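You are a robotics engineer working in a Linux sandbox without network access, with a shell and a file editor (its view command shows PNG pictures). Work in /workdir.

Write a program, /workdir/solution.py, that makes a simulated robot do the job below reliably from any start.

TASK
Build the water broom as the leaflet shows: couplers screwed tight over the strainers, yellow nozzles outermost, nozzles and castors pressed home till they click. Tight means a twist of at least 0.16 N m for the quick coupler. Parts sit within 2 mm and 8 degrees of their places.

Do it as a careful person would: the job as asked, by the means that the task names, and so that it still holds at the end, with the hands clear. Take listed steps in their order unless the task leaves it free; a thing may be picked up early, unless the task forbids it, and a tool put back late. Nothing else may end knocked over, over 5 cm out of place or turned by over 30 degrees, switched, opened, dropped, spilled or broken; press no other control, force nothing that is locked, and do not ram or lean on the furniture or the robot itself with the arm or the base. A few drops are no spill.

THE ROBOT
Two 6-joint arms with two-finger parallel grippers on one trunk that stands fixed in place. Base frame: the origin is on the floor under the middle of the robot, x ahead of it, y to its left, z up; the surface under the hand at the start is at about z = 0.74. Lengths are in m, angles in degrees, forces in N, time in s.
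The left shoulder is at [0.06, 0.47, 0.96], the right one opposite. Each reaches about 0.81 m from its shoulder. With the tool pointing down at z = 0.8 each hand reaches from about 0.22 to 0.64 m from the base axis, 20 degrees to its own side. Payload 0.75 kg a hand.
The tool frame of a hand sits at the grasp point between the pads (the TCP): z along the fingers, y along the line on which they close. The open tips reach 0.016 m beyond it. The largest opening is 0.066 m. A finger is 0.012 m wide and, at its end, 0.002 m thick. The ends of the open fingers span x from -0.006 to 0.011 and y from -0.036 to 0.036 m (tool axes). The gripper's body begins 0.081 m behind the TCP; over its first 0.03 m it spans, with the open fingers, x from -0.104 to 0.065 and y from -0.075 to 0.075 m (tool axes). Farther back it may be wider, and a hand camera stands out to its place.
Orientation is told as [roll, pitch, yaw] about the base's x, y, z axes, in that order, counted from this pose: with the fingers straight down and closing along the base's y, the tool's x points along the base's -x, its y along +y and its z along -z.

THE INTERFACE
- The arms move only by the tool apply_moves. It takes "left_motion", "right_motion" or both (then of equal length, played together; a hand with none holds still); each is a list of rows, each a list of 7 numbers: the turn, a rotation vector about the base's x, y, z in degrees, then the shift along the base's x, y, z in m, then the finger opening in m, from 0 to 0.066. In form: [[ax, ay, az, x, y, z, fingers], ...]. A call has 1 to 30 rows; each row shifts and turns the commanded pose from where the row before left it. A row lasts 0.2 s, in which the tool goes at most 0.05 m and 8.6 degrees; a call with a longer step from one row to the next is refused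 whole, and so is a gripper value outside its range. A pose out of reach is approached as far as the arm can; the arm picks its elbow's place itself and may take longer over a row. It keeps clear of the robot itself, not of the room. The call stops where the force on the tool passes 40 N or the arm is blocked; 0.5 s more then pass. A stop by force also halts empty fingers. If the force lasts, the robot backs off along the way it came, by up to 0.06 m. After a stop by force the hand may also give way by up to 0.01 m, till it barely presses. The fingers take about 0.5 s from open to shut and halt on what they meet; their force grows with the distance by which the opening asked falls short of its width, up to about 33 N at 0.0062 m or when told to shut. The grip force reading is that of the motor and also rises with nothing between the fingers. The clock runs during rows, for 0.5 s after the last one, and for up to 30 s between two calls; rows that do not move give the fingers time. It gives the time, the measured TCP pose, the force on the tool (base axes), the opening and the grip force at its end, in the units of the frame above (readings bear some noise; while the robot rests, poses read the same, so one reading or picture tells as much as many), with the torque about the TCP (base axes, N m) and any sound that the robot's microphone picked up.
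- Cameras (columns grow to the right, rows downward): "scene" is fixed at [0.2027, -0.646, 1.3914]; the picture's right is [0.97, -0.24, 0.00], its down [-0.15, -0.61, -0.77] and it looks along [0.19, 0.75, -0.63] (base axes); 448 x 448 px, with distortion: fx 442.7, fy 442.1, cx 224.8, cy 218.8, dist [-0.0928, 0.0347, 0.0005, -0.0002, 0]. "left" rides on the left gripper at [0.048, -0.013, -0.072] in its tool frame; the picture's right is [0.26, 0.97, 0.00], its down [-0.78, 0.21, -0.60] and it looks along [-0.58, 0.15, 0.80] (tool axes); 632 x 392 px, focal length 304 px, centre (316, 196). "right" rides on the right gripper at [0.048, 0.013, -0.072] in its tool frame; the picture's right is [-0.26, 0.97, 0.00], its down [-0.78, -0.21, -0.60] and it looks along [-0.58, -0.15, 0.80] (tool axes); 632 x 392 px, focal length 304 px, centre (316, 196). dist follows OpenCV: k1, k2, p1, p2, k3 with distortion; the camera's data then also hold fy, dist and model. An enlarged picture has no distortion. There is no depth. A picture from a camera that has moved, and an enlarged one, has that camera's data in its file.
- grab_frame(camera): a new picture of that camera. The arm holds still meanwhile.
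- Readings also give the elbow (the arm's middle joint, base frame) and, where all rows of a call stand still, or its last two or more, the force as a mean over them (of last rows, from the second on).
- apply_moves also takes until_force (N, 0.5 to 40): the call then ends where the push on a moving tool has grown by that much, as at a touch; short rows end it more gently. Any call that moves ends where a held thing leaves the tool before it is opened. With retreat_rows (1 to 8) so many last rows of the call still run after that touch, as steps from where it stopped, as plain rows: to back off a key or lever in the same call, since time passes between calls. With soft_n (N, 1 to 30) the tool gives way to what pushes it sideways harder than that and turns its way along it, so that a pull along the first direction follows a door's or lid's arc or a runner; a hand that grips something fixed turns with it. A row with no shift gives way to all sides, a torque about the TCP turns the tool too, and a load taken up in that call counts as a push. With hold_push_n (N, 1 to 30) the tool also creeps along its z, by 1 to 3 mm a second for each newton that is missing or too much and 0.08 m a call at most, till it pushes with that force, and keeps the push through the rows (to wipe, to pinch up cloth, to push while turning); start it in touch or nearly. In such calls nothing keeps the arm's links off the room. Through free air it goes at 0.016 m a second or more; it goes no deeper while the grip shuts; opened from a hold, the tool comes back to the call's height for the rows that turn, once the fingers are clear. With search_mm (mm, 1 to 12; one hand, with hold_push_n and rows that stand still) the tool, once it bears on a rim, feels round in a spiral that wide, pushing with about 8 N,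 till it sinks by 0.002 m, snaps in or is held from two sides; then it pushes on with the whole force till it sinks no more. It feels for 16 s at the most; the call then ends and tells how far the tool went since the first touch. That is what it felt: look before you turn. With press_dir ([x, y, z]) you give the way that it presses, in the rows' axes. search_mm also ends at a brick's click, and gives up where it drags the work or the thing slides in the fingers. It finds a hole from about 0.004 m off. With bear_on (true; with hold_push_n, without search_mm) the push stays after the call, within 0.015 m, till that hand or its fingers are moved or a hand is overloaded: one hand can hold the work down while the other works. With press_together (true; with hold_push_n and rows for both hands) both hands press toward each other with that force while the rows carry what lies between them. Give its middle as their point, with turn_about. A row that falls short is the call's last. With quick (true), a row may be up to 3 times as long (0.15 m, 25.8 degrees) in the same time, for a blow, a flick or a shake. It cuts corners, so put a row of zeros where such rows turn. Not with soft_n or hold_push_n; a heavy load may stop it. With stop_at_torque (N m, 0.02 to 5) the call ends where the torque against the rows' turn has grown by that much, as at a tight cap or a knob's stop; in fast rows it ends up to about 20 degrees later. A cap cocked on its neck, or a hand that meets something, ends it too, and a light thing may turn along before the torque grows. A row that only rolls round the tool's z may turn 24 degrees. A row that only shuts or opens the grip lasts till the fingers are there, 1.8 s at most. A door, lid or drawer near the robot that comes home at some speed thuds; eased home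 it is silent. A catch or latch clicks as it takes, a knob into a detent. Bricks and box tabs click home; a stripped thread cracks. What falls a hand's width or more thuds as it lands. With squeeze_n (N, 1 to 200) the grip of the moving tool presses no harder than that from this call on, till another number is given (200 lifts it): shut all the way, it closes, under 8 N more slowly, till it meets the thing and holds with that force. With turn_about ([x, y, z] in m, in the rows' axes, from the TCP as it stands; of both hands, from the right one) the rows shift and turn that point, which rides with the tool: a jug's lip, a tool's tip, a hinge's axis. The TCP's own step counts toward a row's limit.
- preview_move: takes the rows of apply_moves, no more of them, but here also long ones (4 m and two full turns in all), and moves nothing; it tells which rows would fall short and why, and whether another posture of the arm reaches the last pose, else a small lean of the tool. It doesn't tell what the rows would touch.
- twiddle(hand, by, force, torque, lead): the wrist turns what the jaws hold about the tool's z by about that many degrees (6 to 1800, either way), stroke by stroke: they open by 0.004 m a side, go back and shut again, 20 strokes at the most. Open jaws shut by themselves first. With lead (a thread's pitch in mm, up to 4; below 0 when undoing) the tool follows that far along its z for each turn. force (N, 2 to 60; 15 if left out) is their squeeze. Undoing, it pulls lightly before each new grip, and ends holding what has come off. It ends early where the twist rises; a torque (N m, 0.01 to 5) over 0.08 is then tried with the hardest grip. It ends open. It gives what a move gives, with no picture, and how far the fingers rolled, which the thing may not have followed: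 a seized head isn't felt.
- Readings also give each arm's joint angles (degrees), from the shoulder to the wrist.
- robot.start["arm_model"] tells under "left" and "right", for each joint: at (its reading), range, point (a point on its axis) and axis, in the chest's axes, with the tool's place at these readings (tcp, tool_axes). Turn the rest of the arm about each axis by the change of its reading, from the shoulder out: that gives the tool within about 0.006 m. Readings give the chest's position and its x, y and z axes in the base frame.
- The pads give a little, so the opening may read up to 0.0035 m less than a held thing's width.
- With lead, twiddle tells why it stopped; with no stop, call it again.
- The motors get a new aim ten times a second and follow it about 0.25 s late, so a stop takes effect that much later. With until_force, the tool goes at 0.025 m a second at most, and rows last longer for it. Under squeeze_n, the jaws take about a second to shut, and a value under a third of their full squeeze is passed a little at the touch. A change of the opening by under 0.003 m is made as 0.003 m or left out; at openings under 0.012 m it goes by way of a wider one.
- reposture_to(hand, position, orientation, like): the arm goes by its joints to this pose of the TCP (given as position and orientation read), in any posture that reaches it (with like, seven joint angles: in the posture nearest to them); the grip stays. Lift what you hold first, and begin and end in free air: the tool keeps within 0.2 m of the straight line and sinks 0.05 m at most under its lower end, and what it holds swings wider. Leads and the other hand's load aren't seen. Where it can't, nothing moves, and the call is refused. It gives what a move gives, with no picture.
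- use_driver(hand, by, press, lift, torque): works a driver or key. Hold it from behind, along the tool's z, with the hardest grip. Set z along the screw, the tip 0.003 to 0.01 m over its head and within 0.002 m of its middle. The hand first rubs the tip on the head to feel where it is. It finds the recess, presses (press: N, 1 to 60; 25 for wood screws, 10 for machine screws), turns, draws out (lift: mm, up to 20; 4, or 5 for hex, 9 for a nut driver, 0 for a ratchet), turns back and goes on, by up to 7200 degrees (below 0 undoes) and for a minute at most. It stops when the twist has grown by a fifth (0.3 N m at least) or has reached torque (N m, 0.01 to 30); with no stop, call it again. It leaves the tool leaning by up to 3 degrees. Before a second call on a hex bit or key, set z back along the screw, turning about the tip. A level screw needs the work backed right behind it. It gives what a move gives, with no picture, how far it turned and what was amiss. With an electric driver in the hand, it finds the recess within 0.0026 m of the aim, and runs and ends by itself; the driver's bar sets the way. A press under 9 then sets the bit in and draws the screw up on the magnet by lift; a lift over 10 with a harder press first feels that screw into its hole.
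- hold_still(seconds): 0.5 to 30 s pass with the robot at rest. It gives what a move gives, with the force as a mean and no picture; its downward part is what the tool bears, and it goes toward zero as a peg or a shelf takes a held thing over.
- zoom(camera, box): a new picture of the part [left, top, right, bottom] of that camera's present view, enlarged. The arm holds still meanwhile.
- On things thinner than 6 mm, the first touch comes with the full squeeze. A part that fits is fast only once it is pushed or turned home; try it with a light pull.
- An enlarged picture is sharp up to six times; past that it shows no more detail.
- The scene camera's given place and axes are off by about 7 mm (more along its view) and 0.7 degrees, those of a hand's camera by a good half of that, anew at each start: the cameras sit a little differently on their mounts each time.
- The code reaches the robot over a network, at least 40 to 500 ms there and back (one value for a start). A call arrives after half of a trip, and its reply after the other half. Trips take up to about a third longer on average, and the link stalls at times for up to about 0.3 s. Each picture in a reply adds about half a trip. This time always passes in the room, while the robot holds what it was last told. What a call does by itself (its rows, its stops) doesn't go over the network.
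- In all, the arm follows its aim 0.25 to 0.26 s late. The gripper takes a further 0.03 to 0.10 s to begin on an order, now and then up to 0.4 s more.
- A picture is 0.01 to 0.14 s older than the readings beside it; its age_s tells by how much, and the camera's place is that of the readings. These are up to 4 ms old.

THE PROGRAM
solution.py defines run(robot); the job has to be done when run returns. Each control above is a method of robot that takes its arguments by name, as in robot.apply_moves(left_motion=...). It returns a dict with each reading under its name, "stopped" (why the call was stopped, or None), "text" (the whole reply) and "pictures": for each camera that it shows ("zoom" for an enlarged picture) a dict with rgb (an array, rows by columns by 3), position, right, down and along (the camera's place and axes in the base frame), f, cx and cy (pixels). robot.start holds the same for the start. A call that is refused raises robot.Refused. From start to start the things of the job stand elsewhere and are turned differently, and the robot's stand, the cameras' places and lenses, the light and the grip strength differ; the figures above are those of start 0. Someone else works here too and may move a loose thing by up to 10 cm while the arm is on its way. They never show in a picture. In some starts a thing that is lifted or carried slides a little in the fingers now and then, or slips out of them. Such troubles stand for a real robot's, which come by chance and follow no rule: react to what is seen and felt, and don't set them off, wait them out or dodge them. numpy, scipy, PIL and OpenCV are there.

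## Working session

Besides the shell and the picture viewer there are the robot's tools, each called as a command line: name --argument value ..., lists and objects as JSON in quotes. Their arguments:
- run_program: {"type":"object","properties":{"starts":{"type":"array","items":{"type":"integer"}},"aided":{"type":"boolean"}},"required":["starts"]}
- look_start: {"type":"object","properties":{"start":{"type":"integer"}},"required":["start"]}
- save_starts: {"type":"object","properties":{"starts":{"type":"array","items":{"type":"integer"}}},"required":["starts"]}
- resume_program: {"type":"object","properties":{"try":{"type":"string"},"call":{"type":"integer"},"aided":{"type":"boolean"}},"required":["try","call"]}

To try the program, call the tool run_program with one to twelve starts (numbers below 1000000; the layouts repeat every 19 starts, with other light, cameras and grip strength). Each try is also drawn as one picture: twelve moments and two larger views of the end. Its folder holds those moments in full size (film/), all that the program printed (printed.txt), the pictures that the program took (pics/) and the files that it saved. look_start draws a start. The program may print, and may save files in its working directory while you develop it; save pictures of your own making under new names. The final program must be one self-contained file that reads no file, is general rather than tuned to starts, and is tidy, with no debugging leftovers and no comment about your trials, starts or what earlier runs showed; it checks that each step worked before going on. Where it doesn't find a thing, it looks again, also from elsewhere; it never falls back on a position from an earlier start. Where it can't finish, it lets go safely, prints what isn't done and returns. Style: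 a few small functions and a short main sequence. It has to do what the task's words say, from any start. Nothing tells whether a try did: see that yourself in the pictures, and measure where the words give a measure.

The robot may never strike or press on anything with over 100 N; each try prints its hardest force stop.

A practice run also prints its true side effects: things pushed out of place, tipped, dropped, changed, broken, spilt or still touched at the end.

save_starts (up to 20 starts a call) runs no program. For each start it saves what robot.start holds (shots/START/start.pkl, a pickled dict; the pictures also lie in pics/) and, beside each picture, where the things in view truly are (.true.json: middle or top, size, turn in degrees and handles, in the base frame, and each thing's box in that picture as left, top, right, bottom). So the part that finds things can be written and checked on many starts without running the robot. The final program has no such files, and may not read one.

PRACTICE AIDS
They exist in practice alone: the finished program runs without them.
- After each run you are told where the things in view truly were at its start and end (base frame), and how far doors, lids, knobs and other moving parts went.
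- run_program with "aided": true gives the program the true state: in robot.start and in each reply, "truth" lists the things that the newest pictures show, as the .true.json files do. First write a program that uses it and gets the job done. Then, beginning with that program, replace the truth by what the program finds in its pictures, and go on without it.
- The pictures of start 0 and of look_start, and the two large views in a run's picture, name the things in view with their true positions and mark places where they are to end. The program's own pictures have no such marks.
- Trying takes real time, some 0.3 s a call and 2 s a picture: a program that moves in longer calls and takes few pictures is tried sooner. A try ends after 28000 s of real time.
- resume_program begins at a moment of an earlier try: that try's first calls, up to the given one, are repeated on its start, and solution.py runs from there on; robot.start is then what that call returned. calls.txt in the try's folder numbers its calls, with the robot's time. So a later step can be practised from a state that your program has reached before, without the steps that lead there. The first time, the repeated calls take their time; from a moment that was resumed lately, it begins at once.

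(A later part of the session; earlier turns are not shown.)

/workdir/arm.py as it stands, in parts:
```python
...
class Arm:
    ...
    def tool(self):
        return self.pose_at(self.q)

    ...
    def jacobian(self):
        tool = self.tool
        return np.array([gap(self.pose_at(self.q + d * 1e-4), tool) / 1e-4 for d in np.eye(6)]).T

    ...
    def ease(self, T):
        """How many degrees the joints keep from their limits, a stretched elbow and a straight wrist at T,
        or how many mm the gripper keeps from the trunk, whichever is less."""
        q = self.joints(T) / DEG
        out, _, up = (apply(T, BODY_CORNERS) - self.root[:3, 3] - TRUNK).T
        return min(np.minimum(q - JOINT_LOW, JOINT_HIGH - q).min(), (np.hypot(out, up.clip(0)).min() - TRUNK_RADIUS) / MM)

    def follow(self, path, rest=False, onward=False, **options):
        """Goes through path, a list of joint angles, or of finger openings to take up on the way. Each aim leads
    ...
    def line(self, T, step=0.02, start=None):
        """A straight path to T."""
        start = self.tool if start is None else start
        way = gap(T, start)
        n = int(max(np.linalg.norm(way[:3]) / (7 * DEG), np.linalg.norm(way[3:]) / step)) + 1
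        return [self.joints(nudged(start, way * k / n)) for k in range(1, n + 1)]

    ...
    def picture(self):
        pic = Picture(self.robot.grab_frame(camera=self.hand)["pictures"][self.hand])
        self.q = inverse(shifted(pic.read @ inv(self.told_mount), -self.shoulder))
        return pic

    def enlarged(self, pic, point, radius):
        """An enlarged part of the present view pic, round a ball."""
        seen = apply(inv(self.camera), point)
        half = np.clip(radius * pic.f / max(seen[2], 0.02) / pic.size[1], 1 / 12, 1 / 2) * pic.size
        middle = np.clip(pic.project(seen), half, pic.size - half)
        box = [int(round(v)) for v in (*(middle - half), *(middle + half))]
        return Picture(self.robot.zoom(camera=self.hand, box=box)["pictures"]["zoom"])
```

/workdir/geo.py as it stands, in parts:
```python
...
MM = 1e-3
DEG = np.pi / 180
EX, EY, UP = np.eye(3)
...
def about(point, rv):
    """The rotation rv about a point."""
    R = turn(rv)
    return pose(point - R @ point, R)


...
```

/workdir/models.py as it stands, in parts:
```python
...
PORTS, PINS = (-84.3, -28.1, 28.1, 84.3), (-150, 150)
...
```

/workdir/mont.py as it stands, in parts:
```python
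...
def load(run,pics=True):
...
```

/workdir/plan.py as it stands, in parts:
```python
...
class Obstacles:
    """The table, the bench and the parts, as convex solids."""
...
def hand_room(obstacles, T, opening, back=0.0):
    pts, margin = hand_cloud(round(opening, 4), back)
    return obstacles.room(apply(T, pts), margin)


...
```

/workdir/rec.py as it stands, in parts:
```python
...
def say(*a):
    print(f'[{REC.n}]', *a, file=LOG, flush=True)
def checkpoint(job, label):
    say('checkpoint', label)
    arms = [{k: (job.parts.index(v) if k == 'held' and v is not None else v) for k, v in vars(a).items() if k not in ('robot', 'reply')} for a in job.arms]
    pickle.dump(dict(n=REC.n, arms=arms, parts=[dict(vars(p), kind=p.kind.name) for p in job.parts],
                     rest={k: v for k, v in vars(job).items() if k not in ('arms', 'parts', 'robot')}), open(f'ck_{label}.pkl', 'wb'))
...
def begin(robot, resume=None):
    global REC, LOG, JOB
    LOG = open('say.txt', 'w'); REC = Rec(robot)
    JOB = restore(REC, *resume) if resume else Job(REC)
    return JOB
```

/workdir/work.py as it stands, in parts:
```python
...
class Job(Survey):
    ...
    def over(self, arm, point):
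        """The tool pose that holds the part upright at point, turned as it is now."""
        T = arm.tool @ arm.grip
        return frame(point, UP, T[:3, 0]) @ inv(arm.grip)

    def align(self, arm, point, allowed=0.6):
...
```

```bash
cd /workdir && cat scene.py plan.py
```

```text
from arm import *


# ---------------------------------------------------------------- the parts and where they lie

class Kind:
    """A sort of part. Lengths are given in mm: its height, the radius it lies on, the height of the middle of
    its coloured solids, the height and radius at which it is gripped, and the lowest that fingertips may reach."""

    def __init__(self, name, colour, shape, coloured, sizes, rolls=(0,)):
        self.name, self.colour, self.shape, self.rolls = name, colour, shape, np.array(rolls) * DEG
        self.height, self.radius, self.middle, self.grip, self.girth, self.low = np.array(sizes) * MM
        self.coloured = [shape.corners[k] for k in coloured]

    def resting(self, point, step):
        """Its poses at rest over a point of a level surface, turned in steps: lying, upright and upside down."""
        lying = [pose(point + UP * self.radius - heading(a) * self.middle,
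                      turn(UP * a) @ turn(EY * np.pi / 2) @ turn(UP * (roll + np.pi / 2)))
                 for a in np.arange(0, 2 * np.pi, step) for roll in self.rolls]
        turns = np.arange(0, 2 * np.pi, step) if self.name == "castor" else self.rolls
        upright = [pose(point, turn(UP * a)) for a in turns]
        return lying, upright, [T @ pose(UP * self.height, DOWN) for T in upright]


STRAINER = Kind("strainer", "blue", strainer_shape(), [1], (20, 6.6, 15, 16, 6.7, 11.5))
COUPLER = Kind("coupler", "brass", coupler_shape(), [0, 1, 2], (35.5, 12.7, 18, 26, 12.85, 15), (0, 20, 40))
YELLOW = Kind("yellow nozzle", "yellow", nozzle_shape(), [1], (26, 10.5, 19.5, 19.5, 10.5, 14))
GREEN = Kind("green nozzle", "green", nozzle_shape(), [1], (26, 10.5, 19.5, 19.5, 10.5, 14))
SPACER = Kind("spacer", "red", spacer_shape(), [0], (14, 11, 7, 7, 10.9, 2.5))
CASTOR = Kind("castor", "black", castor_shape(), [0, 1, 2], (67, 12, 33, 10, 10.9, 1), (0, 180))
KINDS = STRAINER, COUPLER, YELLOW, GREEN, SPACER, CASTOR
BENCH, SURROUNDINGS = bench_shape(), surroundings_shape()
PLACE = np.eye(4)
AREA = (-0.305, 0.055), (-0.285, 0.44)
LIKELY, SURE = 0.8, 0.97


def colours(pic, table):
    """A mask for each colour of part, judged against the table's colour under the same light."""
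    r, g, b = np.moveaxis(np.log(pic.smooth + 6) - table, 2, 0)
    warm = (g - b > 0.22) & (r - g > -0.4)
    return {"blue": (b - g + 0.6 * (r - g) > 0.3) & (g - r > 0.3), "red": r - g > 0.4, "brass": warm,
            "green": (g - r > 0.75) & (g - b > 0.05), "yellow": warm & (g - b > 0.6),
            "black": (r < -0.9) & (np.abs(b - g - 0.33) < 0.25) & (np.abs(g - r - 0.3) < 0.25)}


def evidence(pic, kind, T, share, mask, free):
    """How well a fitted pose explains the picture: by its edges, and by the colour within its outline."""
    covered = outline(pic, kind.coloured, T)
    near = outline(pic, kind.shape.corners, T, grow=int(2 * MM * pic.f / T[2, 3]))
    rim = outline(pic, kind.shape.corners, T, grow=int(5 * MM * pic.f / T[2, 3])) & ~near
    inside = (mask & covered & free).sum() / max((covered & free).sum(), 1)
    return share + 0.4 * min(inside, 0.6) - 0.5 * (mask & rim & free).sum() / max((rim & free).sum(), 1)


def fit_part(pics, camera, kind, T, freedom, screens, rough=True):
    """Fits a part, starting from the pose T. Gives the pose, the share of edge points found and their number."""
    centre = pose(UP * kind.height / 2)
    T, share, count, _ = fit(pics, [(kind.shape, inv(centre))], inv(camera) @ T @ centre, freedom, screens, rough)
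    return camera @ T @ inv(centre), share, count


def recognise(pic, camera, kinds, point, table, free, screens):
    """The evidence for, kind and pose of the part that an enlarged picture most likely shows over point."""
    masks, results = colours(pic, table), [(0, None, None)]
    sigma = 1.3 * MM * pic.f / np.linalg.norm(point - camera[:3, 3])

    def try_out(kind, T):
        T, share, count = fit_part([pic], camera, kind, T, spread(8, 2.5), screens)
        if count > 40:
            results.append((evidence(pic, kind, inv(camera) @ T, share, masks[kind.colour], free), kind, T))

    for kind in kinds:
        reach = 0.35 * kind.height + 4 * MM
        shifts = grid((-reach, reach), (-reach, reach), 1.2 * MM + kind.height / 50)
        for poses, count in zip(kind.resting(point, 15 * DEG), (4, 1, kind not in (CASTOR, SPACER))):
            for T in likeliest(pic, camera, kind.shape, poses, shifts, free, count, sigma):
                try_out(kind, T)
    for _ in range(3):
        best, kind, T = max(results, key=lambda r: r[0])
        if kind is None or best > SURE:
            break
        for axis in np.r_[np.eye(3), -np.eye(3)]:
            try_out(kind, about(apply(T, UP * kind.height / 2), T[:3, :3] @ axis * 18 * DEG) @ T)
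        if max(r[0] for r in results) < best + 0.03:
            break
    return max(results, key=lambda r: r[0])


class Part:
    def __init__(self, kind, T):
        self.kind, self.T, self.seat, self.failures = kind, T, None, 0

    @property
    def centre(self):
        return apply(self.T, UP * self.kind.height / 2)


def support(point):
    """The point of the table or of a plate that lies under point."""
    on_plate = -0.181 < point[0] < -0.089 and 0.033 < abs(point[1]) < 0.217
    return np.r_[point[:2], 0.017 * on_plate]


class View:
    """A picture from a hand's camera. The bench's edges in it show where the camera truly is."""

    def __init__(self, arm, parts):
        self.arm, self.pic = arm, arm.picture()
        self.fingers = (fingers_shape(arm.width), inv(arm.mount), MM)
        self.fixed = [(BENCH, PLACE)] + [(p.kind.shape, p.T) for p in parts if p.seat is not None and p is not arm.held]
        sway, rng = arm.sway(), np.random.default_rng(0)
        fits = [self.fit_bench([self.pic], arm.tool, sway)]
        while len(fits) < 12 and max(f[0] for f in fits) < 0.7 and fits[0][1] > 100:
            fits.append(self.fit_bench([self.pic], nudged(arm.tool, 1.5 * sway @ rng.normal(size=6)), sway))
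        self.share, self.count, tool, information = max(fits, key=lambda f: f[0] * (f[1] > 120))
        self.sure = self.share > 0.62 and self.count > 120
        self.moved = len(fits), gap(tool, arm.tool)
        if self.sure:
            arm.learn(tool, information)

    def fit_bench(self, pics, tool, sway, rough=True, margin=2 * MM):
        """Fits the tool's pose by the bench. Gives the share of edge points found, their number, pose, information."""
        arm, here = self.arm, pose(tool[:3, 3])
        T = inv(tool @ arm.mount) @ here
        axes = np.kron(np.eye(2), T[:3, :3])
        held = [(arm.held.kind.shape, inv(arm.mount) @ arm.grip, margin)] if arm.held else []
        T, share, count, information = fit(pics, [(shape, inv(here) @ A) for shape, A in self.fixed], T, axes @ sway,
                                           [self.fingers] + held, rough)
        return share, count, here @ inv(T) @ inv(arm.mount), axes.T @ information @ axes

    def refine(self, pic):
        """Sharpens the tool's pose by an enlarged picture."""
        if self.sure:
            self.share, self.count, tool, _ = self.fit_bench([self.pic, pic], self.arm.tool, spread(0.4, 1), False, 0.6 * MM)
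            self.arm.learn(tool)

    def free(self, pic):
        return ~outline(pic, self.fingers[0].corners, self.fingers[1], int(pic.f / 70))

    def screens(self):
        return [self.fingers, (BENCH, inv(self.arm.camera), -MM)]

    def table_colour(self):
        pic, T = self.pic, inv(self.arm.camera)
        pts = apply(T, grid(*AREA, 0.008))
        uv = pic.project(pts[pts[:, 2] > 0.02])
        uv = uv[pic.inside(uv)]
        bare = self.free(pic) & ~outline(pic, BENCH.corners + SURROUNDINGS.corners, T)
        colour = np.log(np.array([pic.smooth[v, u] for u, v in uv.astype(int) if bare[v, u]]).reshape(-1, 3) + 6)
        if len(colour) > 20:
            self.arm.table = np.median(colour, 0)
        return self.arm.table

    def spots(self):
        """The colours and places of the patches that may be parts."""
        pic, camera = self.pic, self.arm.camera
        T, found = inv(camera), []
        masks = colours(pic, self.table_colour())
        free = self.free(pic) & ~outline(pic, SURROUNDINGS.corners, T)
        tops = [corners[corners[:, 2] > 0.016] for corners in BENCH.corners if corners[:, 0].min() < -0.15]
        masks["black"] &= ~outline(pic, BENCH.corners, T, 1) | outline(pic, tops, T)
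        scale = pic.f * MM / camera[2, 3] * 0.85
        for colour, size, least in (("blue", 4, 0.1), ("red", 7, 0.15), ("green", 6, 0.15), ("brass", 8, 0.15),
                                    ("black", 15, 0.13)):
            blur = cv2.GaussianBlur((masks[colour] & free).astype(np.float32), (0, 0), size * scale)
            for v, u in np.argwhere((blur > least) & (blur == cv2.dilate(blur, np.ones((int(3 * size * scale) | 1,) * 2)))):
                ray = camera[:3, :3] @ pic.ray((u, v))
                hits = [camera[:3, 3] + ray * (z + 0.014 - camera[2, 3]) / ray[2] for z in (0.017, 0)]
                point = support(hits[0]) if support(hits[0])[2] else hits[1] * [1, 1, 0]
                inside = all(lo < x < hi for x, (lo, hi) in zip(point, AREA))
                if inside and ray[2] < -0.7 * np.linalg.norm(ray):
                    found.append((colour, point))
        return found

    def identify(self, kinds, point):
        size = max(kind.height for kind in kinds)
        pic = self.arm.enlarged(self.pic, point + UP * 0.012, 0.6 * size + 0.012)
        return recognise(pic, self.arm.camera, kinds, point, self.arm.table, self.free(pic), self.screens())

    def shows(self, point, radius):
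        """Whether a ball is wholly in sight."""
        uv = self.pic.project(apply(inv(self.arm.camera), point + circle(radius, 0, 12)))
        return self.pic.inside(uv).all() and self.free(self.pic)[tuple(uv.astype(int).T[::-1])].all()
from scene import *


# ---------------------------------------------------------------- choosing grasps

class Obstacles:
    """The table, the bench and the parts, as convex solids."""

    def __init__(self, parts):
        things = [(BENCH, PLACE), (SURROUNDINGS, PLACE)] + [(p.kind.shape, p.T) for p in parts]
        self.planes = [planes @ inv(T) for shape, T in things for planes in shape.solids]
        corners = [apply(T, c) for shape, T in things for c in shape.corners]
        self.lo, self.hi = (np.array([f(c, 0) for c in corners]) + d for f, d in ((np.min, -0.012), (np.max, 0.012)))

    def room(self, pts, margin=0.0):
        """The least room that the points have beyond their margins, up to a few mm."""
        room = np.minimum(pts[:, 2] + MM - margin, 5 * MM).min()
        margin = margin * np.ones(len(pts))
        for k in np.flatnonzero(((self.lo < pts.max(0)) & (self.hi > pts.min(0))).all(1)):
            near = ((pts > self.lo[k]) & (pts < self.hi[k])).all(1)
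            if near.any():
                planes = self.planes[k]
                room = min(room, ((pts[near] @ planes[:, :3].T + planes[:, 3]).max(1) - margin[near]).min())
        return room


@functools.lru_cache(None)
def hand_cloud(opening, back=0.0):
    """The gripper's points, with those that it sweeps when it backs off, and the margin that each should keep."""
    pts = hand_points(opening)
    margin = 1.5 * MM + 0.03 * (0.016 - pts[:, 2])
    if back:
        return np.r_[pts, pts[::2] - UP * back], np.r_[margin, margin[::2]]
    return pts, margin


def hand_room(obstacles, T, opening, back=0.0):
    pts, margin = hand_cloud(round(opening, 4), back)
    return obstacles.room(apply(T, pts), margin)


def grasp_pose(kind, tilt, depth, around=0.0):
    """The tool in the part's frame, tilted against its axis, with the axis so deep between the fingertips."""
    R = tool_axes(around, tilt)
    drop = -min(R[2] @ [x * MM, 0, depth] for x in (-4.3, 6))
    height = max(kind.grip, kind.low + drop) if abs(tilt) < 70 * DEG else kind.grip
    return pose(UP * height - R[:, 2] * (0.016 - depth), R)


def usable(arm, T):
    """The joints' ease at T and above it, where the tool points down enough."""
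    if T[2, 2] > -np.cos(66 * DEG) or abs(T[2, 1]) > 0.45:
        return -1
    return min(arm.ease(T), arm.ease(shifted(T, UP * 0.05)) + 1, arm.ease(shifted(T, UP * 0.12)) + 5)


def merit(ease, room):
    return min(ease, 12) / 12 + min(room, 4 * MM) / (2 * MM) - 3 * (room < 0)


Grasp = collections.namedtuple("Grasp", "merit arm tilt around G opening")
DEPTHS = 9 * MM, 6.5 * MM, 4 * MM
BACK_OFF = 0.04
HEADINGS = np.arange(24) * 15 * DEG
SEATING_TILTS = np.array([25, 33, 40, 46, 52, 57, 62]) * DEG
CARRYING_TILTS = np.array([0, 15, -15, 30, -30, 45, 55, 70, -70, 90, -90, 110, -110, 125, -125, 135, -135, 145]) * DEG
GOOD = 1.5


def grasps(arm, kind, T, obstacles, tilts):
    """The best way to take a part at T for each of the tilts."""
    found = []
    level = np.arctan2(-T[2, 1], -T[2, 0])
    upright = abs(T[2, 2]) > 0.8
    arounds = HEADINGS if upright else level + np.r_[0, 12, -12, 24, -24, 180, 168, 192, 156, 204] * DEG
    if kind is CASTOR:
        arounds = [a * DEG + side for a in (0, 10, -10, 20, -20) for side in (-np.pi / 2, np.pi / 2)]
    for tilt in tilts:
        options = []
        for around in arounds:
            ease = usable(arm, T @ grasp_pose(kind, tilt, DEPTHS[0], around))
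            for depth, spare in itertools.product(DEPTHS, (12 * MM, 7 * MM)) if ease > 0 else ():
                G, opening = grasp_pose(kind, tilt, depth, around), 2 * kind.girth + spare
                room = hand_room(obstacles, T @ G, opening, BACK_OFF)
                worth = merit(ease, room) + (depth + spare / 2 - 15 * MM) / (6 * MM) - 3 * abs((T @ G)[2, 1])
                options.append(Grasp(worth, arm, tilt, around, G, opening))
                if room > 3 * MM or room < -12 * MM:
                    break
        found += [max(options, key=lambda g: g.merit)] if options else []
    return found


def setting(arm, kind, G, poses, obstacles):
    """The merit and the tool pose of the best of the poses to set a part down in."""
    options = [(-99, None)]
    for T in poses:
        ease = usable(arm, T @ G)
        if ease > 0:
            room = hand_room(obstacles, T @ G, 2 * kind.girth + 8 * MM, BACK_OFF)
            options.append((merit(ease, room) + ease / 100, T @ G))
    return max(options, key=lambda o: o[0])


def seatings(kind, point):
    turns = np.array([90, 87, 93, -90, -87, -93]) * DEG if kind is CASTOR else HEADINGS
    return [pose(point, turn(UP * a)) for a in turns]


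Move = collections.namedtuple("Move", "merit part grasp tool direct")


class Planner:
    """Finds the next move that brings a part of some kind to a seat: straight there, or by a resting place
    from which it can be taken in a better way or by the other arm."""

    def __init__(self, arms, parts, kind, seat):
        self.arms, self.parts, self.kind, self.seat = arms, parts, kind, seat
        fitted = Obstacles([p for p in parts if p.seat is not None and np.linalg.norm((p.T[:3, 3] - seat)[:2]) > 0.01])
        arounds = (70 * DEG, 90 * DEG, 110 * DEG) if kind is CASTOR else (0,)
        self.tilts = {arm: [tilt for tilt in SEATING_TILTS if any(
            setting(arm, kind, grasp_pose(kind, tilt, DEPTHS[0], a), seatings(kind, seat), fitted)[0] > 0
            for a in arounds)] for arm in arms}

    def direct(self, part, T, obstacles, seat_obstacles):
        moves = [Move(-99, part, None, None, True)]
        for arm in self.arms:
            for grasp in grasps(arm, self.kind, T, obstacles, self.tilts[arm]):
                if grasp.merit > min(moves[-1].merit, 0):
                    worth, tool = setting(arm, self.kind, grasp.G, seatings(self.kind, self.seat), seat_obstacles)
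                    moves.append(Move(min(worth, grasp.merit) + 0.1 * (worth + grasp.merit) - 0.5 * grasp.tilt,
                                      part, grasp, tool, True))
                    moves.sort(key=lambda m: m.merit)
        return moves[-1]

    def resting_places(self, others):
        places = [support(p) for p in grid((-0.255, -0.1), (-0.2, 0.26), 0.02)]
        flat = [p for p in places if all(support(p + d)[2] == p[2] for d in circle(0.6 * self.kind.height + 0.008, 0, 8))
                and (p[2] == 0 or (p[0] > -0.14 and abs(p[1]) < 0.16 and self.kind is not CASTOR))]
        space = [min([np.linalg.norm((o.centre - p)[:2]) - o.kind.height / 2 for o in others] + [0.08]) for p in flat]
        middle = np.mean([arm.root[1, 3] for arm in self.arms])
        ranked, chosen = sorted(zip(flat, space), key=lambda f: 0.1 * abs(f[0][1] - middle) - f[1]), []
        for p, room in ranked:
            if room > 0.6 * self.kind.height + 0.008 and all(np.linalg.norm(p - c) > 0.05 for c in chosen):
                chosen.append(p)
        return chosen[:8]

    def rests(self, grasp, point):
        """The poses in which a part held by grasp can be left at point."""
        kind, side = self.kind, grasp.around + np.pi * (grasp.tilt < 0)
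        if kind is CASTOR:
            side = np.sign(np.sin(side)) * np.pi / 2
        if abs(grasp.tilt) < 50 * DEG and kind in (STRAINER, COUPLER, SPACER):
            return [pose(point, turn(UP * a)) for a in HEADINGS[::4]]
        if kind is SPACER and abs(grasp.tilt) < 60 * DEG:
            return [pose(point, turn(UP * a)) for a in HEADINGS[::2]]
        return [pose(point + UP * kind.radius - heading(a) * kind.height / 2,
                     turn(UP * a) @ turn(EY * np.pi / 2) @ turn(-UP * side)) for a in HEADINGS[::2]]

    def relay(self, part, others, obstacles, seat_obstacles):
        firsts = [g for arm in self.arms for g in grasps(arm, self.kind, part.T, obstacles, CARRYING_TILTS)]
        best = Move(-99, part, None, None, False)
        firsts = sorted(firsts, key=lambda g: 0.3 * (part.T @ g.G)[2, 2] - g.merit)[:5]
        for point in self.resting_places(others):
            onward = {}
            for grasp in firsts:
                for T in self.rests(grasp, point) if grasp.merit > best.merit + 0.1 else ():
                    worth, tool = setting(grasp.arm, self.kind, grasp.G, [T], obstacles)
                    if worth > best.merit + 0.1:
                        key = tuple(T[:3, 2].round(2))
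                        if key not in onward:
                            onward[key] = self.direct(part, T, obstacles, seat_obstacles).merit
                        best = max(best, Move(min(worth, grasp.merit, onward[key]), part, grasp, tool, False),
                                   key=lambda m: m.merit)
            if best.merit > min(GOOD + 0.5, firsts[0].merit - 0.2 if firsts else -100):
                break
        return best

    def best(self):
        """The best move for any loose part of the kind."""
        loose = [p for p in self.parts if p.kind is self.kind and p.seat is None]
        moves, scenes = [], []
        for part in loose:
            others = [p for p in self.parts if p is not part]
            scenes.append((part, others, Obstacles(others), Obstacles(
                [p for p in others if p.seat is None or np.linalg.norm((p.T[:3, 3] - self.seat)[:2]) > 0.01])))
            moves.append(self.direct(part, part.T, *scenes[-1][2:]))

        def worth(move):
            return move.merit - 0.8 * (not move.direct) - 0.5 * move.part.failures

        for scene in scenes:
            if max(map(worth, moves)) < GOOD - 0.5:
                moves.append(self.relay(*scene))
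        return max(moves, key=worth, default=None)
```

```bash
cd /workdir && cat task.py work.py rec.py e3.py mk.sh build.py show.py mont.py
```

```text
from plan import *


def overview(arm, point, distance=0.33):
    """A tool pose from which the camera sees a point of the table as steeply as the arm's reach allows."""
    for tilt in range(-20, 50, 5):
        R = tool_axes(arm.bearing(point), tilt * DEG)
        T = pose(point - R @ apply(arm.mount, unit(np.array([0.03, -0.27, 1])) * distance), R)
        if arm.ease(T) > 5:
            break
    return T


class Survey:
    def __init__(self, robot):
        self.arms = [Arm(robot, "left"), Arm(robot, "right")]
        self.parts = []

    def go(self, arm, T, *more, rest=True):
        """Parks the other arm, and brings this one to T over everything."""
        for other in self.arms:
            if other is not arm and not other.parked:
                self.park(other)
        arm.error = np.zeros(6)
        return arm.follow(arm.travel(T) + list(more), rest)

    def park(self, arm):
        arm.follow(arm.travel(arm.root @ pose((0.23, 0, 0.09), DOWN)))
        arm.parked = True

    def find_bench(self):
        for k, arm in enumerate(self.arms):
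            point = np.array([0.5, 0.08, 0]) if k == 0 else np.array([-0.05, -0.08, 0])
            self.go(arm, overview(arm, point))
            pic, camera = arm.picture(), arm.camera
            fingers = (fingers_shape(arm.width), inv(arm.mount), MM)
            free = ~outline(pic, fingers[0].corners, fingers[1], 4)
            near = (np.array([0.57, 0.07, 0]), 0.12, 0.2) if k == 0 else (np.zeros(3), 0.06, 0.06)
            poses = [pose(near[0], turn(UP * a * DEG)) for a in range(-12, 13, 3)]
            shifts = grid((-near[1], near[1]), (-near[2], near[2]), 0.005)
            fits = []
            for T in likeliest(pic, camera, BENCH, poses, shifts, free, 4):
                T = inv(camera) @ T
                fits.append(fit([pic], [(BENCH, PLACE)], T, spread(3, 6), [fingers], reaches=(6, 3, 3)))
            T, share, count, _ = max(fits, key=lambda f: (f[1] - 0.5) * f[2])
            if k == 0:
                shift = (camera @ T)[:3, 3] * [1, 1, 0]
                for each in self.arms:
                    each.root = shifted(each.root, -shift)
            arm.learn(inv(T) @ inv(arm.mount))
            say('bench', arm.hand, share, count, arm.error * U6, arm.root[:3, 3] * 1e3)
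            self.scan(arm)

    def scan(self, arm):
        """Adds the parts that the camera shows now and that are not known yet."""
        view = View(arm, self.parts)
        for colour, point in view.spots():
            kinds = [kind for kind in KINDS if kind.colour == colour or (colour, kind) == ("brass", YELLOW)]
            size = kinds[0].height

            def known(point, reach):
                return any(p.kind in kinds and np.linalg.norm((p.centre - point)[:2]) < reach for p in self.parts)

            if not known(point, 0.5 * size + 0.002) and view.shows(point + UP * 0.012, 0.6 * size):
                score, kind, T = view.identify(kinds, point)
                say('  spot', colour, point * 1e3, round(score, 2), kind and kind.name)
                if score > LIKELY and not known(Part(kind, T).centre, 0.012):
                    self.parts.append(Part(kind, T))

    def survey(self):
        for arm, places in ((self.arms[1], ((-0.05, -0.22), (-0.22, -0.2), (-0.22, -0.05))),
                            (self.arms[0], ((-0.22, 0.08), (-0.22, 0.25), (-0.05, 0.28), (-0.05, 0.12)))):
            for x, y in places:
                self.go(arm, overview(arm, np.array([x, y, 0])))
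                self.scan(arm)
from task import *


def tolerance(turning, shifting, rising=None):
    return np.r_[np.array([1, 1, 3]) * turning * DEG, np.array([shifting, shifting, rising or shifting]) * MM]


def in_hand(arm):
    """How a held part may lie in the fingers, about its last known place, in the camera's axes."""
    axes = inv(arm.mount)[:3, :3]
    return np.kron(np.eye(2), axes) @ np.diag(np.r_[np.array([1.5, 6, 1.5]) * DEG, np.array([3, 0.7, 3]) * MM])


class Job(Survey):
    def relocate(self, view, part):
        """Looks for the part anew where it was last seen."""
        arm, kind = view.arm, part.kind
        pic = arm.enlarged(view.pic, part.centre, 0.6 * kind.height + 0.012)
        T, share, count = fit_part([pic], arm.camera, kind, part.T, spread(4, 4), view.screens())
        score = evidence(pic, kind, inv(arm.camera) @ T, share, colours(pic, arm.table)[kind.colour], view.free(pic))
        say('  relocate', view.sure, round(view.share, 2), view.count, view.moved[0], view.moved[1] * U6, 'score', round(score, 2), count, gap(T, part.T) * U6)
        if score < LIKELY or count < 40:
            score, _, T = recognise(pic, arm.camera, [kind], support(part.centre), arm.table, view.free(pic), view.screens())
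            say('  recognise', score, T is not None and gap(T, part.T) * U6)
        if score > LIKELY:
            part.T = T
        return score > LIKELY

    def pick(self, move):
        part, grasp, arm = move.part, move.grasp, move.grasp.arm
        planned = part.T
        arm.opening = WIDE
        self.go(arm, planned @ grasp.G @ pose(-UP * BACK_OFF))
        if not self.relocate(View(arm, self.parts), part):
            return False
        goal = (part.T if part.kind is CASTOR else frame(part.T[:3, 3], part.T[:3, 2], planned[:3, 0])) @ grasp.G
        arm.follow([grasp.opening] + arm.line(goal, 0.008), rest=True)
        say('  approach miss', gap(goal, arm.tool) * U6)
        arm.settle(goal, tolerance(3, 1.2), 3)
        say('  settled miss', gap(goal, arm.tool) * U6)
        arm.follow([0.0])
        arm.held, arm.grip = part, inv(arm.tool) @ part.T
        arm.grip[1, 3] -= apply(arm.grip, UP * part.kind.grip)[1]
        say('  width', arm.width * 1e3, 'want', 2e3 * part.kind.girth)
        arm.follow(arm.line(shifted(arm.tool, UP * 0.03), 0.01))
        self.inspect(arm)
        return True

    def inspect(self, arm, point=None):
        """Sees where the camera is and how the part lies in the fingers."""
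        kind, before = arm.held.kind, arm.grip
        view = View(arm, self.parts)
        middle = apply(arm.tool @ arm.grip, UP * kind.height / 2)
        radius = 0.5 * kind.height + 0.008
        if point is not None:
            middle, radius = (middle + point) / 2, radius + np.linalg.norm(middle - point) / 2
        pic = arm.enlarged(view.pic, middle, radius)
        T, share, count = fit_part([pic], arm.camera, kind, arm.tool @ arm.grip, in_hand(arm), view.screens())
        arm.grip = inv(arm.tool) @ T
        say('  inhand', round(share, 2), count, gap(arm.grip, before) * U6, 'bench', view.sure, round(view.share, 2), view.count, view.moved[0], view.moved[1] * U6)
        if point is not None:
            e = arm.error
            view.refine(pic)
            say('  refine', round(view.share, 2), view.count, (arm.error - e) * U6, 'part at', (arm.tool @ arm.grip)[:3, 3] * 1e3, 'axis', (arm.tool @ arm.grip)[:2, 2] / DEG)
        return share

    def over(self, arm, point):
        """The tool pose that holds the part upright at point, turned as it is now."""
        T = arm.tool @ arm.grip
        return frame(point, UP, T[:3, 0]) @ inv(arm.grip)

    def align(self, arm, point, allowed=0.6):
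        for _ in range(4):
            self.inspect(arm, point - UP * 0.008)
            goal, limits = self.over(arm, point), tolerance(1.5, allowed, 1.5)
            if arm.correction(goal, limits)[0] < 1:
                return True
            arm.settle(goal, limits, 3)
            say('  aligned', gap(goal, arm.tool) * U6)
        return False

    def let_go(self, arm):
        part = arm.held
        part.T, arm.held = arm.tool @ arm.grip, None
        arm.follow([2 * part.kind.girth + 9 * MM], onward=True)
        arm.follow(arm.line(arm.tool @ pose(-UP * BACK_OFF), 0.01), rest=True)

    def fetch(self, kind, seat, above):
        """Brings a part of the kind over its seat."""
        for _ in range(5):
            move = Planner(self.arms, self.parts, kind, seat).best()
            arm = move.grasp.arm
            say('move', kind.name, move.part.centre * 1e3, arm.hand, 'tilt', move.grasp.tilt / DEG, 'direct', move.direct, 'merit', move.merit)
            if not self.pick(move):
                move.part.failures += 1
                continue
            T = move.tool @ inv(move.grasp.G)
            if move.direct:
                now = arm.grip[:3, :3].T @ inv(move.grasp.G)[:3, :3]
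                T = frame(seat + UP * above, UP, (move.tool @ arm.grip)[:3, 0])
                self.go(arm, T @ inv(arm.grip))
                return arm
            T = frame(T[:3, 3], T[:3, 2], (move.tool @ arm.grip)[:3, 0]) @ inv(arm.grip)
            self.go(arm, shifted(T, UP * 0.015))
            self.inspect(arm)
            arm.follow(arm.line(shifted(T, -UP * 0.002), 0.004), rest=True)
            self.let_go(arm)
import pickle, time, os
np.set_printoptions(linewidth=200, suppress=True, precision=1)
U6 = np.array([1 / DEG] * 3 + [1e3] * 3)
class Rec:
    def __init__(s, robot):
        s.r = robot; s.start = robot.start; s.Refused = robot.Refused; s.f = open('log.pk', 'wb'); s.n = 0; s.truth = None
        s.note('start', {}, robot.start)
    def note(s, n, k, r, dt=0):
        r = dict(r); r['pictures'] = {c: dict(p, rgb=None, jpg=cv2.imencode('.jpg', p['rgb'], [cv2.IMWRITE_JPEG_QUALITY, 97])[1]) for c, p in r.get('pictures', {}).items()}
        r['n'] = s.n; r['arms'] = {a.hand: (a.tool, a.q, a.mount, a.width, a.held and a.held.kind.name, a.grip) for a in JOB.arms} if JOB else None
        s.truth = r.get('truth') or s.truth
        pickle.dump((n, k, r, dt), s.f); s.f.flush()
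    def __getattr__(s, n):
        f = getattr(s.r, n)
        def g(**k):
            t = time.time(); r = f(**k); s.n += 1; s.note(n, k, r, time.time() - t)
            if r.get('stopped'): say('   STOPPED', r['stopped'])
            for line in r.get('text', '').split('\n'):
                if n not in ('grab_frame', 'zoom') and not line.startswith(('time', 'left_', 'right_', 'chest', 'left joints', 'right joints')) and line.strip(): say('   TEXT', line)
            return r
        return g
JOB = None
def say(*a):
    print(f'[{REC.n}]', *a, file=LOG, flush=True)
def checkpoint(job, label):
    say('checkpoint', label)
    arms = [{k: (job.parts.index(v) if k == 'held' and v is not None else v) for k, v in vars(a).items() if k not in ('robot', 'reply')} for a in job.arms]
    pickle.dump(dict(n=REC.n, arms=arms, parts=[dict(vars(p), kind=p.kind.name) for p in job.parts],
                     rest={k: v for k, v in vars(job).items() if k not in ('arms', 'parts', 'robot')}), open(f'ck_{label}.pkl', 'wb'))
def restore(robot, run, label):
    S = pickle.load(open(f'/workdir/runs/{run}/ck_{label}.pkl', 'rb')); job = Job.__new__(Job); REC.n = S['n']
    job.parts = []; job.arms = []; vars(job).update(S['rest']); job.robot = robot
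    for d in S['parts']:
        p = Part([k for k in KINDS if k.name == d['kind']][0], d['T']); vars(p).update({k: v for k, v in d.items() if k != 'kind'}); job.parts.append(p)
    for d in S['arms']:
        a = Arm.__new__(Arm); vars(a).update(d); a.robot = robot; a.reply = robot.start; a.held = None if d['held'] is None else job.parts[d['held']]; job.arms.append(a)
    return job
def begin(robot, resume=None):
    global REC, LOG, JOB
    LOG = open('say.txt', 'w'); REC = Rec(robot)
    JOB = restore(REC, *resume) if resume else Job(REC)
    return JOB
def run(robot):
    job = begin(robot)
    job.find_bench(); job.survey(); checkpoint(job, 'survey')
    for y in PORTS:
        seat = np.array([0, y, PORT_TOP - 11]) * MM
        arm = job.fetch(STRAINER, seat, 0.019)
        job.align(arm, seat + UP * 0.014)
        arm.follow(arm.line(job.over(arm, seat + UP * 0.0), 0.002), rest=True)
        job.inspect(arm, seat)
        part = arm.held
        job.let_go(arm)
        part.T = pose(seat)
        job.relocate(View(arm, job.parts), part)
        say('final', part.T[:3, 3] * 1e3, part.T[:2, 2] / DEG)
        part.T, part.seat = pose(seat), y
        checkpoint(job, f's{y:.0f}')
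    seat = np.array([0, PORTS[2], 35]) * MM
    arm = job.fetch(COUPLER, seat, 0.028)
    job.align(arm, seat + UP * 0.022)
    checkpoint(job, 'c')
#!/bin/bash
cd /workdir && python3 build.py geo.py models.py see.py arm.py scene.py plan.py task.py work.py rec.py "$@" && python3 -c "import ast;ast.parse(open('solution.py').read())"
import sys,re
out=[]
for f in sys.argv[1:]:
    s=open(f).read()
    s=re.sub(r'(?m)^from (geo|models|arm|see|scene|plan|task|work|rec) import \*\n','',s)
    out.append(s.strip('\n')+'\n')
open('solution.py','w').write('\n\n'.join(out))
import sys
from dev import *
from scene import *
def pics(run, ns, overlay=True):
    L={e[2]['n']:e for e in load(run,False)}; out=[]
    for n in ns:
        r=L[n][2]
        if not r['pictures']: print(n,'no picture'); continue
        p=list(r['pictures'].values())[0]; p['rgb']=cv2.imdecode(p['jpg'],1); im=np.ascontiguousarray(p['rgb'][::-1,::-1] if L[n][1].get('camera')!='scene' else p['rgb'])
        cv2.putText(im,str(n),(4,16),0,0.6,(0,255,255),2); out.append(im)
    return out
if __name__=='__main__':
    a=sys.argv; tile(pics(a[1],[int(x) for x in a[4:]]),'v/a.png',int(a[2]),float(a[3]))
import sys,glob,numpy as np
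from PIL import Image,ImageDraw
def mont(files,out,cols=3,rot=False,scale=1):
    ims=[]
    for f in files:
        im=Image.open(f).convert('RGB')
        if rot: im=im.rotate(180)
        if scale!=1: im=im.resize((int(im.width*scale),int(im.height*scale)),Image.LANCZOS)
        ImageDraw.Draw(im).text((2,2),f.split('/')[-1],fill=(0,255,255))
        ims.append(im)
    w=max(i.width for i in ims);h=max(i.height for i in ims)
    rows=(len(ims)+cols-1)//cols
    M=Image.new('RGB',(w*cols,h*rows))
    for k,i in enumerate(ims): M.paste(i,((k%cols)*w,(k//cols)*h))
    M.save(out)
if __name__=='__main__':
    a=sys.argv
    mont(a[5:],a[1],int(a[2]),int(a[3]),float(a[4]))
def tile(ims,out='v/a.png',cols=3,scale=1):
    w=max(i.shape[1] for i in ims);h=max(i.shape[0] for i in ims)
    M=np.zeros((h*((len(ims)+cols-1)//cols),w*cols,3),np.uint8)
    for k,i in enumerate(ims): M[(k//cols)*h:(k//cols)*h+i.shape[0],(k%cols)*w:(k%cols)*w+i.shape[1]]=i
    M=Image.fromarray(M)
    if scale!=1: M=M.resize((int(M.width*scale),int(M.height*scale)),Image.LANCZOS)
    M.save(out)
def shots(run):
    import pickle
    L=pickle.load(open(f'runs/{run}/log.pkl','rb')); last=L[0][2]; out=[]
    for e in L[1:]:
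        n,k,r=e[:3]
        if 'left_position' in r: last=r
        for c,p in r['pictures'].items(): out.append(dict(p,cam=k.get('camera'),zoom=c=='zoom',read=last))
    return L[0][2],out
def load(run,pics=True):
    import pickle,cv2
    f=open(f'runs/{run}/log.pk','rb'); L=[]
    while True:
        try: e=pickle.load(f)
        except Exception: return L
        if pics:
            for p in e[2]['pictures'].values(): p['rgb']=cv2.imdecode(p.pop('jpg'),1)
        L.append(e)
```

View /workdir/start0/pics/000_scene.png

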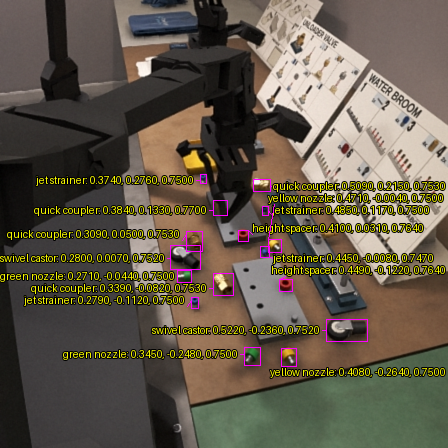

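```bash
cd /workdir && ls runs | tail -30; ls shots/4 shots/4/pics; python3 -c "
import json,glob
for f in glob.glob('shots/4/pics/*scene*.true.json'):
    d=json.load(open(f)); print(type(d)); 
    for t in (d if isinstance(d,list) else d.get('things',d))[:6]: print(t)
"; tail -12 runs/013_start4/say.txt; tail -5 runs/013_start4/calls.txt | cut -c1-300; cat dev.py
```

```text
003_start0
004_start4
005_start5
006_start4
007_start14
007_start3
007_start7
008_start14
009_start0
009_start1
009_start2
009_start3
009_start4
009_start5
009_start6
009_start7
009_start8
009_start9
010_start0
010_start16
010_start17
011_start1
011_start4
012_start4
013_start1
013_start4
014_start1
014_start4
015_start1
016_start1
shots/4:
pics
start.pkl

shots/4/pics:
000_left.json
000_left.png
000_left.true.json
000_right.json
000_right.png
000_right.true.json
000_scene.json
000_scene.png
000_scene.true.json
<class 'dict'>
{'name': 'jet strainer', 'centre': [0.301, -0.059, 0.75], 'size': [0.013, 0.013, 0.02], 'yaw': 33.0, 'tilt': 0, 'foot_top_z': [0.74, 0.76], 'box': [121, 270, 131, 284]}
{'name': 'jet strainer', 'centre': [0.501, 0.019, 0.75], 'size': [0.013, 0.013, 0.02], 'yaw': -61.0, 'tilt': 0, 'foot_top_z': [0.74, 0.76], 'box': [201, 206, 208, 218]}
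{'name': 'jet strainer', 'centre': [0.475, 0.235, 0.75], 'size': [0.013, 0.013, 0.02], 'yaw': 33.0, 'tilt': 0, 'foot_top_z': [0.74, 0.76], 'box': [136, 161, 143, 171]}
{'name': 'jet strainer', 'centre': [0.492, -0.268, 0.75], 'size': [0.013, 0.013, 0.02], 'yaw': -134.0, 'tilt': 0, 'foot_top_z': [0.74, 0.76], 'box': [297, 299, 306, 313]}
{'name': 'height spacer', 'centre': [0.497, 0.097, 0.747], 'size': [0.022, 0.022, 0.014], 'yaw': 172.0, 'tilt': 0, 'foot_top_z': [0.74, 0.754], 'box': [176, 189, 187, 201]}
{'name': 'height spacer', 'centre': [0.337, -0.187, 0.747], 'size': [0.022, 0.022, 0.014], 'yaw': -93.0, 'tilt': 180, 'foot_top_z': [0.74, 0.754], 'box': [179, 310, 194, 326]}
[190]   inhand 0.76 369 [-0.1 -0.  -0.1 -0.1  0.   0. ] bench False 0.56 534 12 [-0.  -0.7  0.1  1.1  0.8 -1.4]
[190]   refine 0.56 534 [0. 0. 0. 0. 0. 0.] part at [-1.9 25.4 49.3] axis [0.5 1.1]
[193]   aligned [-0.4 -0.2  0.7  0.5 -1.2 -0.7]
[195]   inhand 0.77 359 [ 0.  -0.  -0.1  0.  -0.  -0.1] bench False 0.56 515 12 [-0.2 -0.3 -0.2  0.6  0.5 -0.8]
[195]   refine 0.56 515 [0. 0. 0. 0. 0. 0.] part at [-0.  29.8 57. ] axis [ 0.2 -0.5]
[198]   aligned [ 0.   0.2  0.3 -1.2 -0.9 -3.3]
[200]   inhand 0.78 357 [ 0.1  0.   0.1 -0.  -0.1  0.1] bench True 0.63 453 12 [-0.2 -0.1 -0.2  0.9  0.8 -1.2]
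[200]   refine 0.54 915 [-0.  -0.1 -0.2 -0.7  0.4  0.1] part at [ 2.7 30.5 59.2] axis [-0.6  0.1]
[203]   aligned [ 0.8 -0.6  0.6  0.8  0.1  0.6]
[205]   inhand 0.77 360 [ 0.1 -0.1 -0.1 -0.  -0.  -0.1] bench False 0.56 528 12 [ 0.2 -0.4  0.4  0.7 -0.4 -0.6]
[205]   refine 0.56 528 [0. 0. 0. 0. 0. 0.] part at [-0.5 27.7 55.9] axis [0.5 0.7]
[205] checkpoint c
201 271.7 s apply_moves
202 273.1 s apply_moves
203 274.5 s apply_moves
204 274.6 s grab_frame
205 275.8 s zoom
from geo import *
from mont import *
import pickle
from scipy.optimize import least_squares
np.set_printoptions(linewidth=200,suppress=True,precision=2)
R0=np.diag([-1.,1,-1])
def readpose(r,h): return pose(r[h+'_position'],Rotation.from_euler('xyz',r[h+'_orientation'],degrees=True).as_matrix()@R0)
def draw(pic,traces,col=(0,255,255),im=None,k=1):
    if im is None: im=cv2.resize(pic.rgb,None,fx=k,fy=k,interpolation=cv2.INTER_CUBIC)
    for t in traces:
        for u,v in (t.uv+0.5)*k-0.5:
            cv2.circle(im,(int(round(u)),int(round(v))),0 if k==1 else 1,col,-1)
    return im
def fit(pics,things,T,spread,screens=(),coarse=True,reaches=(6,3,3)):
    """things posed relative to T (in camera frame)"""
    x=np.zeros(6)
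    def tr(p): 
        Tn=nudged(T,x); return Trace(p,[(s,Tn@A) for s,A in things],Tn[:3,3],screens)
    if coarse:
        t=tr(pics[0])
        if len(t.uv)<10: return T,0,[t]
        x=search(t,spread)
    for r in reaches:
        ts=[tr(p) for p in pics]; ts=[t for t in ts if len(t.uv)]
        if not ts: return T,0,[]
        d,sc,H=polish(ts,spread,x,r); x=x+d
    return nudged(T,x),sc,[tr(p) for p in pics]
def calibrate(build,par,views,free,iters=4,reach=4,pw=1.0):
    """views: dicts with pics, T, screens, spread, args (one per pic). Refines shape parameters and poses together."""
    from scipy.spatial import cKDTree
    names=list(free)
    for it in range(iters):
        nv=len(views);base={};n=len(names)+6*nv;H=np.eye(n);H[:len(names),:len(names)]*=pw;g=np.zeros(n)
        for vi,v in enumerate(views):
            T=v['T'];eye=inv(T)[:3,3];sc=[]
            for pic,arg in zip(v['pics'],v.get('args',[()]*99)):
                if arg not in base: base[arg]=[build(par,*arg)]+[build(dict(par,**{n:par[n]+1e-3}),*arg) for n in names]
                sh=base[arg][0]; P0=apply(T,sh.edges(eye)[0]); D=[]
                for s2 in base[arg][1:]:
                    P1=apply(T,s2.edges(eye)[0]); D.append((P1-P0)/1e-3 if len(P1)==len(P0) else P0*0)
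                t=Trace(pic,[(sh,T)],T[:3,3],v['screens'])
                if len(t.uv)<3: continue
                idx=cKDTree(P0).query(t.pts)[1]
                pl,st=t.peaks(reach); like=st*np.exp(-0.5*(pl/(reach/2))**2); share=like/(like.sum(1,keepdims=True)+0.15)
                sc+=list((st*(abs(pl)<1.5)).max(1))
                w=share.sum(1); m=(share*pl).sum(1)/np.maximum(w,1e-6); w=np.sqrt(w/(1+(m/(reach/3))**2))
                A=np.zeros((len(w),n))
                for k in range(len(names)): A[:,k]=(t.rate[:,3:]*D[k][idx]).sum(1)
                A[:,len(names)+6*vi:][:,:v['spread'].shape[1]]=t.rate@v['spread']
                A*=w[:,None]; H+=A.T@A; g+=A.T@(m*w)
            v['score']=np.mean(sc) if sc else 0
        x=np.linalg.solve(H,g)
        for k,n in enumerate(names): par[n]+=float(x[k])
        for vi,v in enumerate(views): v['T']=nudged(v['T'],v['spread']@x[len(names)+6*vi:][:v['spread'].shape[1]])
    sd=np.sqrt(np.diag(np.linalg.inv(H)))
    print(' '.join(f'{n}={par[n]:.2f}({sd[k]:.2f})' for k,n in enumerate(names)),'| scores',np.array([v['score'] for v in views]))
    return par
def SP(r,t): return np.diag([r*DEG]*3+[t*MM]*3)
```

```bash
cd /workdir && cat > e6.py <<'EOF'
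STIFF = np.array([35, 80, 100, 8, 30, 6.0])
def push_offset(arm, point, force):
    J = arm.jacobian()
    return J.T @ np.r_[np.cross(point - arm.tool[:3, 3], force), force] / STIFF
def truth(robot, arm, label, pic=True):
    p = arm.picture()
    if pic: arm.enlarged(p, np.array([0, PORTS[2], 50]) * MM, 0.035)
    T = arm.tool @ arm.grip
    cs = [t for t in robot.truth if t['name'] == 'quick coupler' and t['centre'][2] > 0.78]
    say(label, 'est', T[:3, 3] * 1e3, T[:2, 2] / DEG, 'F', np.array(arm.reply['right_force']), 'M', np.array(arm.reply['right_torque']) * 100, 'w', round(arm.width * 1e3, 1), [(t['centre'], t['yaw'], t['tilt'], t['foot_top_z']) for t in cs])
def run(robot):
    job = begin(robot, ('013_start4', 'c')); robot = job.robot
    arm = job.arms[1]
    for p in job.parts:
        if p.seat is not None and p.seat != PORTS[2]: p.seat = None
    seat = np.array([0, PORTS[2], 35]) * MM
    job.align(arm, seat + UP * 0.022)
    truth(robot, arm, 'hover')
    say([t for t in robot.truth if t['name'] not in ('quick coupler',) and t['centre'][0] > 0.5])
    for z in (52, 48, 45, 42):
        arm.follow(arm.line(job.over(arm, seat * [1, 1, 0] + UP * z * MM), 0.002), rest=True)
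        truth(robot, arm, f'z{z}')
    obstacles = Obstacles([p for p in job.parts if p is not arm.held and p.seat is None])
    T0 = job.over(arm, (arm.tool @ arm.grip)[:3, 3] * [0, 0, 1] + seat * [1, 1, 0])
    say('ease', [(a, round(arm.ease(about(seat, UP * a * DEG) @ T0)), round(1e3 * hand_room(obstacles, about(seat, UP * a * DEG) @ T0, 0.036))) for a in range(-90, 91, 10)])
    for a in (-15, -30):
        T = about(seat, UP * a * DEG) @ T0
        dq = push_offset(arm, seat + UP * 0.01, -UP * 3)
        arm.follow([q + dq for q in arm.line(T)], rest=True)
        truth(robot, arm, f'a{a}')
    checkpoint(job, 'd')
EOF
./mk.sh e6.py
```

```text
(no output)
```

resume_program --try "013_start4" --call 205 --aided true

```text
start 4: the program ran to its end; ended at 289 s after 22 calls; force stops 0; side effects: wb coupler is still touched; wb coupler does not stay where it was left; picture: runs/017_start4/film.png
truly, at the start (base frame, m): jet strainer middle [0.301, -0.059, 0.75], turned 33.0 degrees; jet strainer middle [0.501, 0.019, 0.75], turned -61.0 degrees; jet strainer middle [0.475, 0.235, 0.75], turned 33.0 degrees; jet strainer middle [0.492, -0.268, 0.75], turned -134.0 degrees; height spacer middle [0.497, 0.097, 0.747], turned 172.0 degrees; height spacer middle [0.337, -0.187, 0.747], turned -93.0 degrees; quick coupler middle [0.339, -0.237, 0.753], turned -176.0 degrees; quick coupler middle [0.351, 0.213, 0.753], turned -10.0 degrees; quick coupler middle [0.3, -0.15, 0.753], turned -68.0 degrees; quick coupler middle [0.486, 0.148, 0.753], turned 171.0 degrees; yellow nozzle middle [0.351, 0.114, 0.75], turned 21.0 degrees; green nozzle middle [0.345, 0.067, 0.75], turned -62.0 degrees; green nozzle middle [0.349, 0.016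, 0.75], turned 127.0 degrees; yellow nozzle middle [0.565, -0.226, 0.75], turned -162.0 degrees; swivel castor middle [0.436, -0.003, 0.752], turned -57.0 degrees; swivel castor middle [0.391, -0.137, 0.769], turned 68.0 degrees
truly, at the end (base frame, m): jet strainer middle [0.403, 0.017, 0.746], turned -31.0 degrees; jet strainer middle [0.555, 0.077, 0.796], turned -60.0 degrees; jet strainer middle [0.55, 0.022, 0.785], turned -87.0 degrees; jet strainer middle [0.555, -0.086, 0.796], turned 161.0 degrees; height spacer middle [0.497, 0.097, 0.747], turned 172.0 degrees; height spacer middle [0.337, -0.187, 0.747], turned -93.0 degrees; quick coupler middle [0.339, -0.237, 0.753], turned -176.0 degrees; quick coupler middle [0.351, 0.213, 0.753], turned -10.0 degrees; quick coupler middle [0.548, 0.021, 0.804], turned -161.0 degrees; quick coupler middle [0.486, 0.148, 0.753], turned 171.0 degrees; yellow nozzle middle [0.351, 0.114, 0.75], turned 21.0 degrees; green nozzle middle [0.345, 0.067, 0.75], turned -62.0 degrees; green nozzle middle [0.349, 0.016, 0.75], turned 127.0 degrees; yellow nozzle middle [0.565, -0.226, 0.75], turned -162.0 degrees; swivel castor middle [0.436, -0.003, 0.752], turned -57.0 degrees; swivel castor middle [0.391, -0.137, 0.769], turned 68.0 degrees
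```

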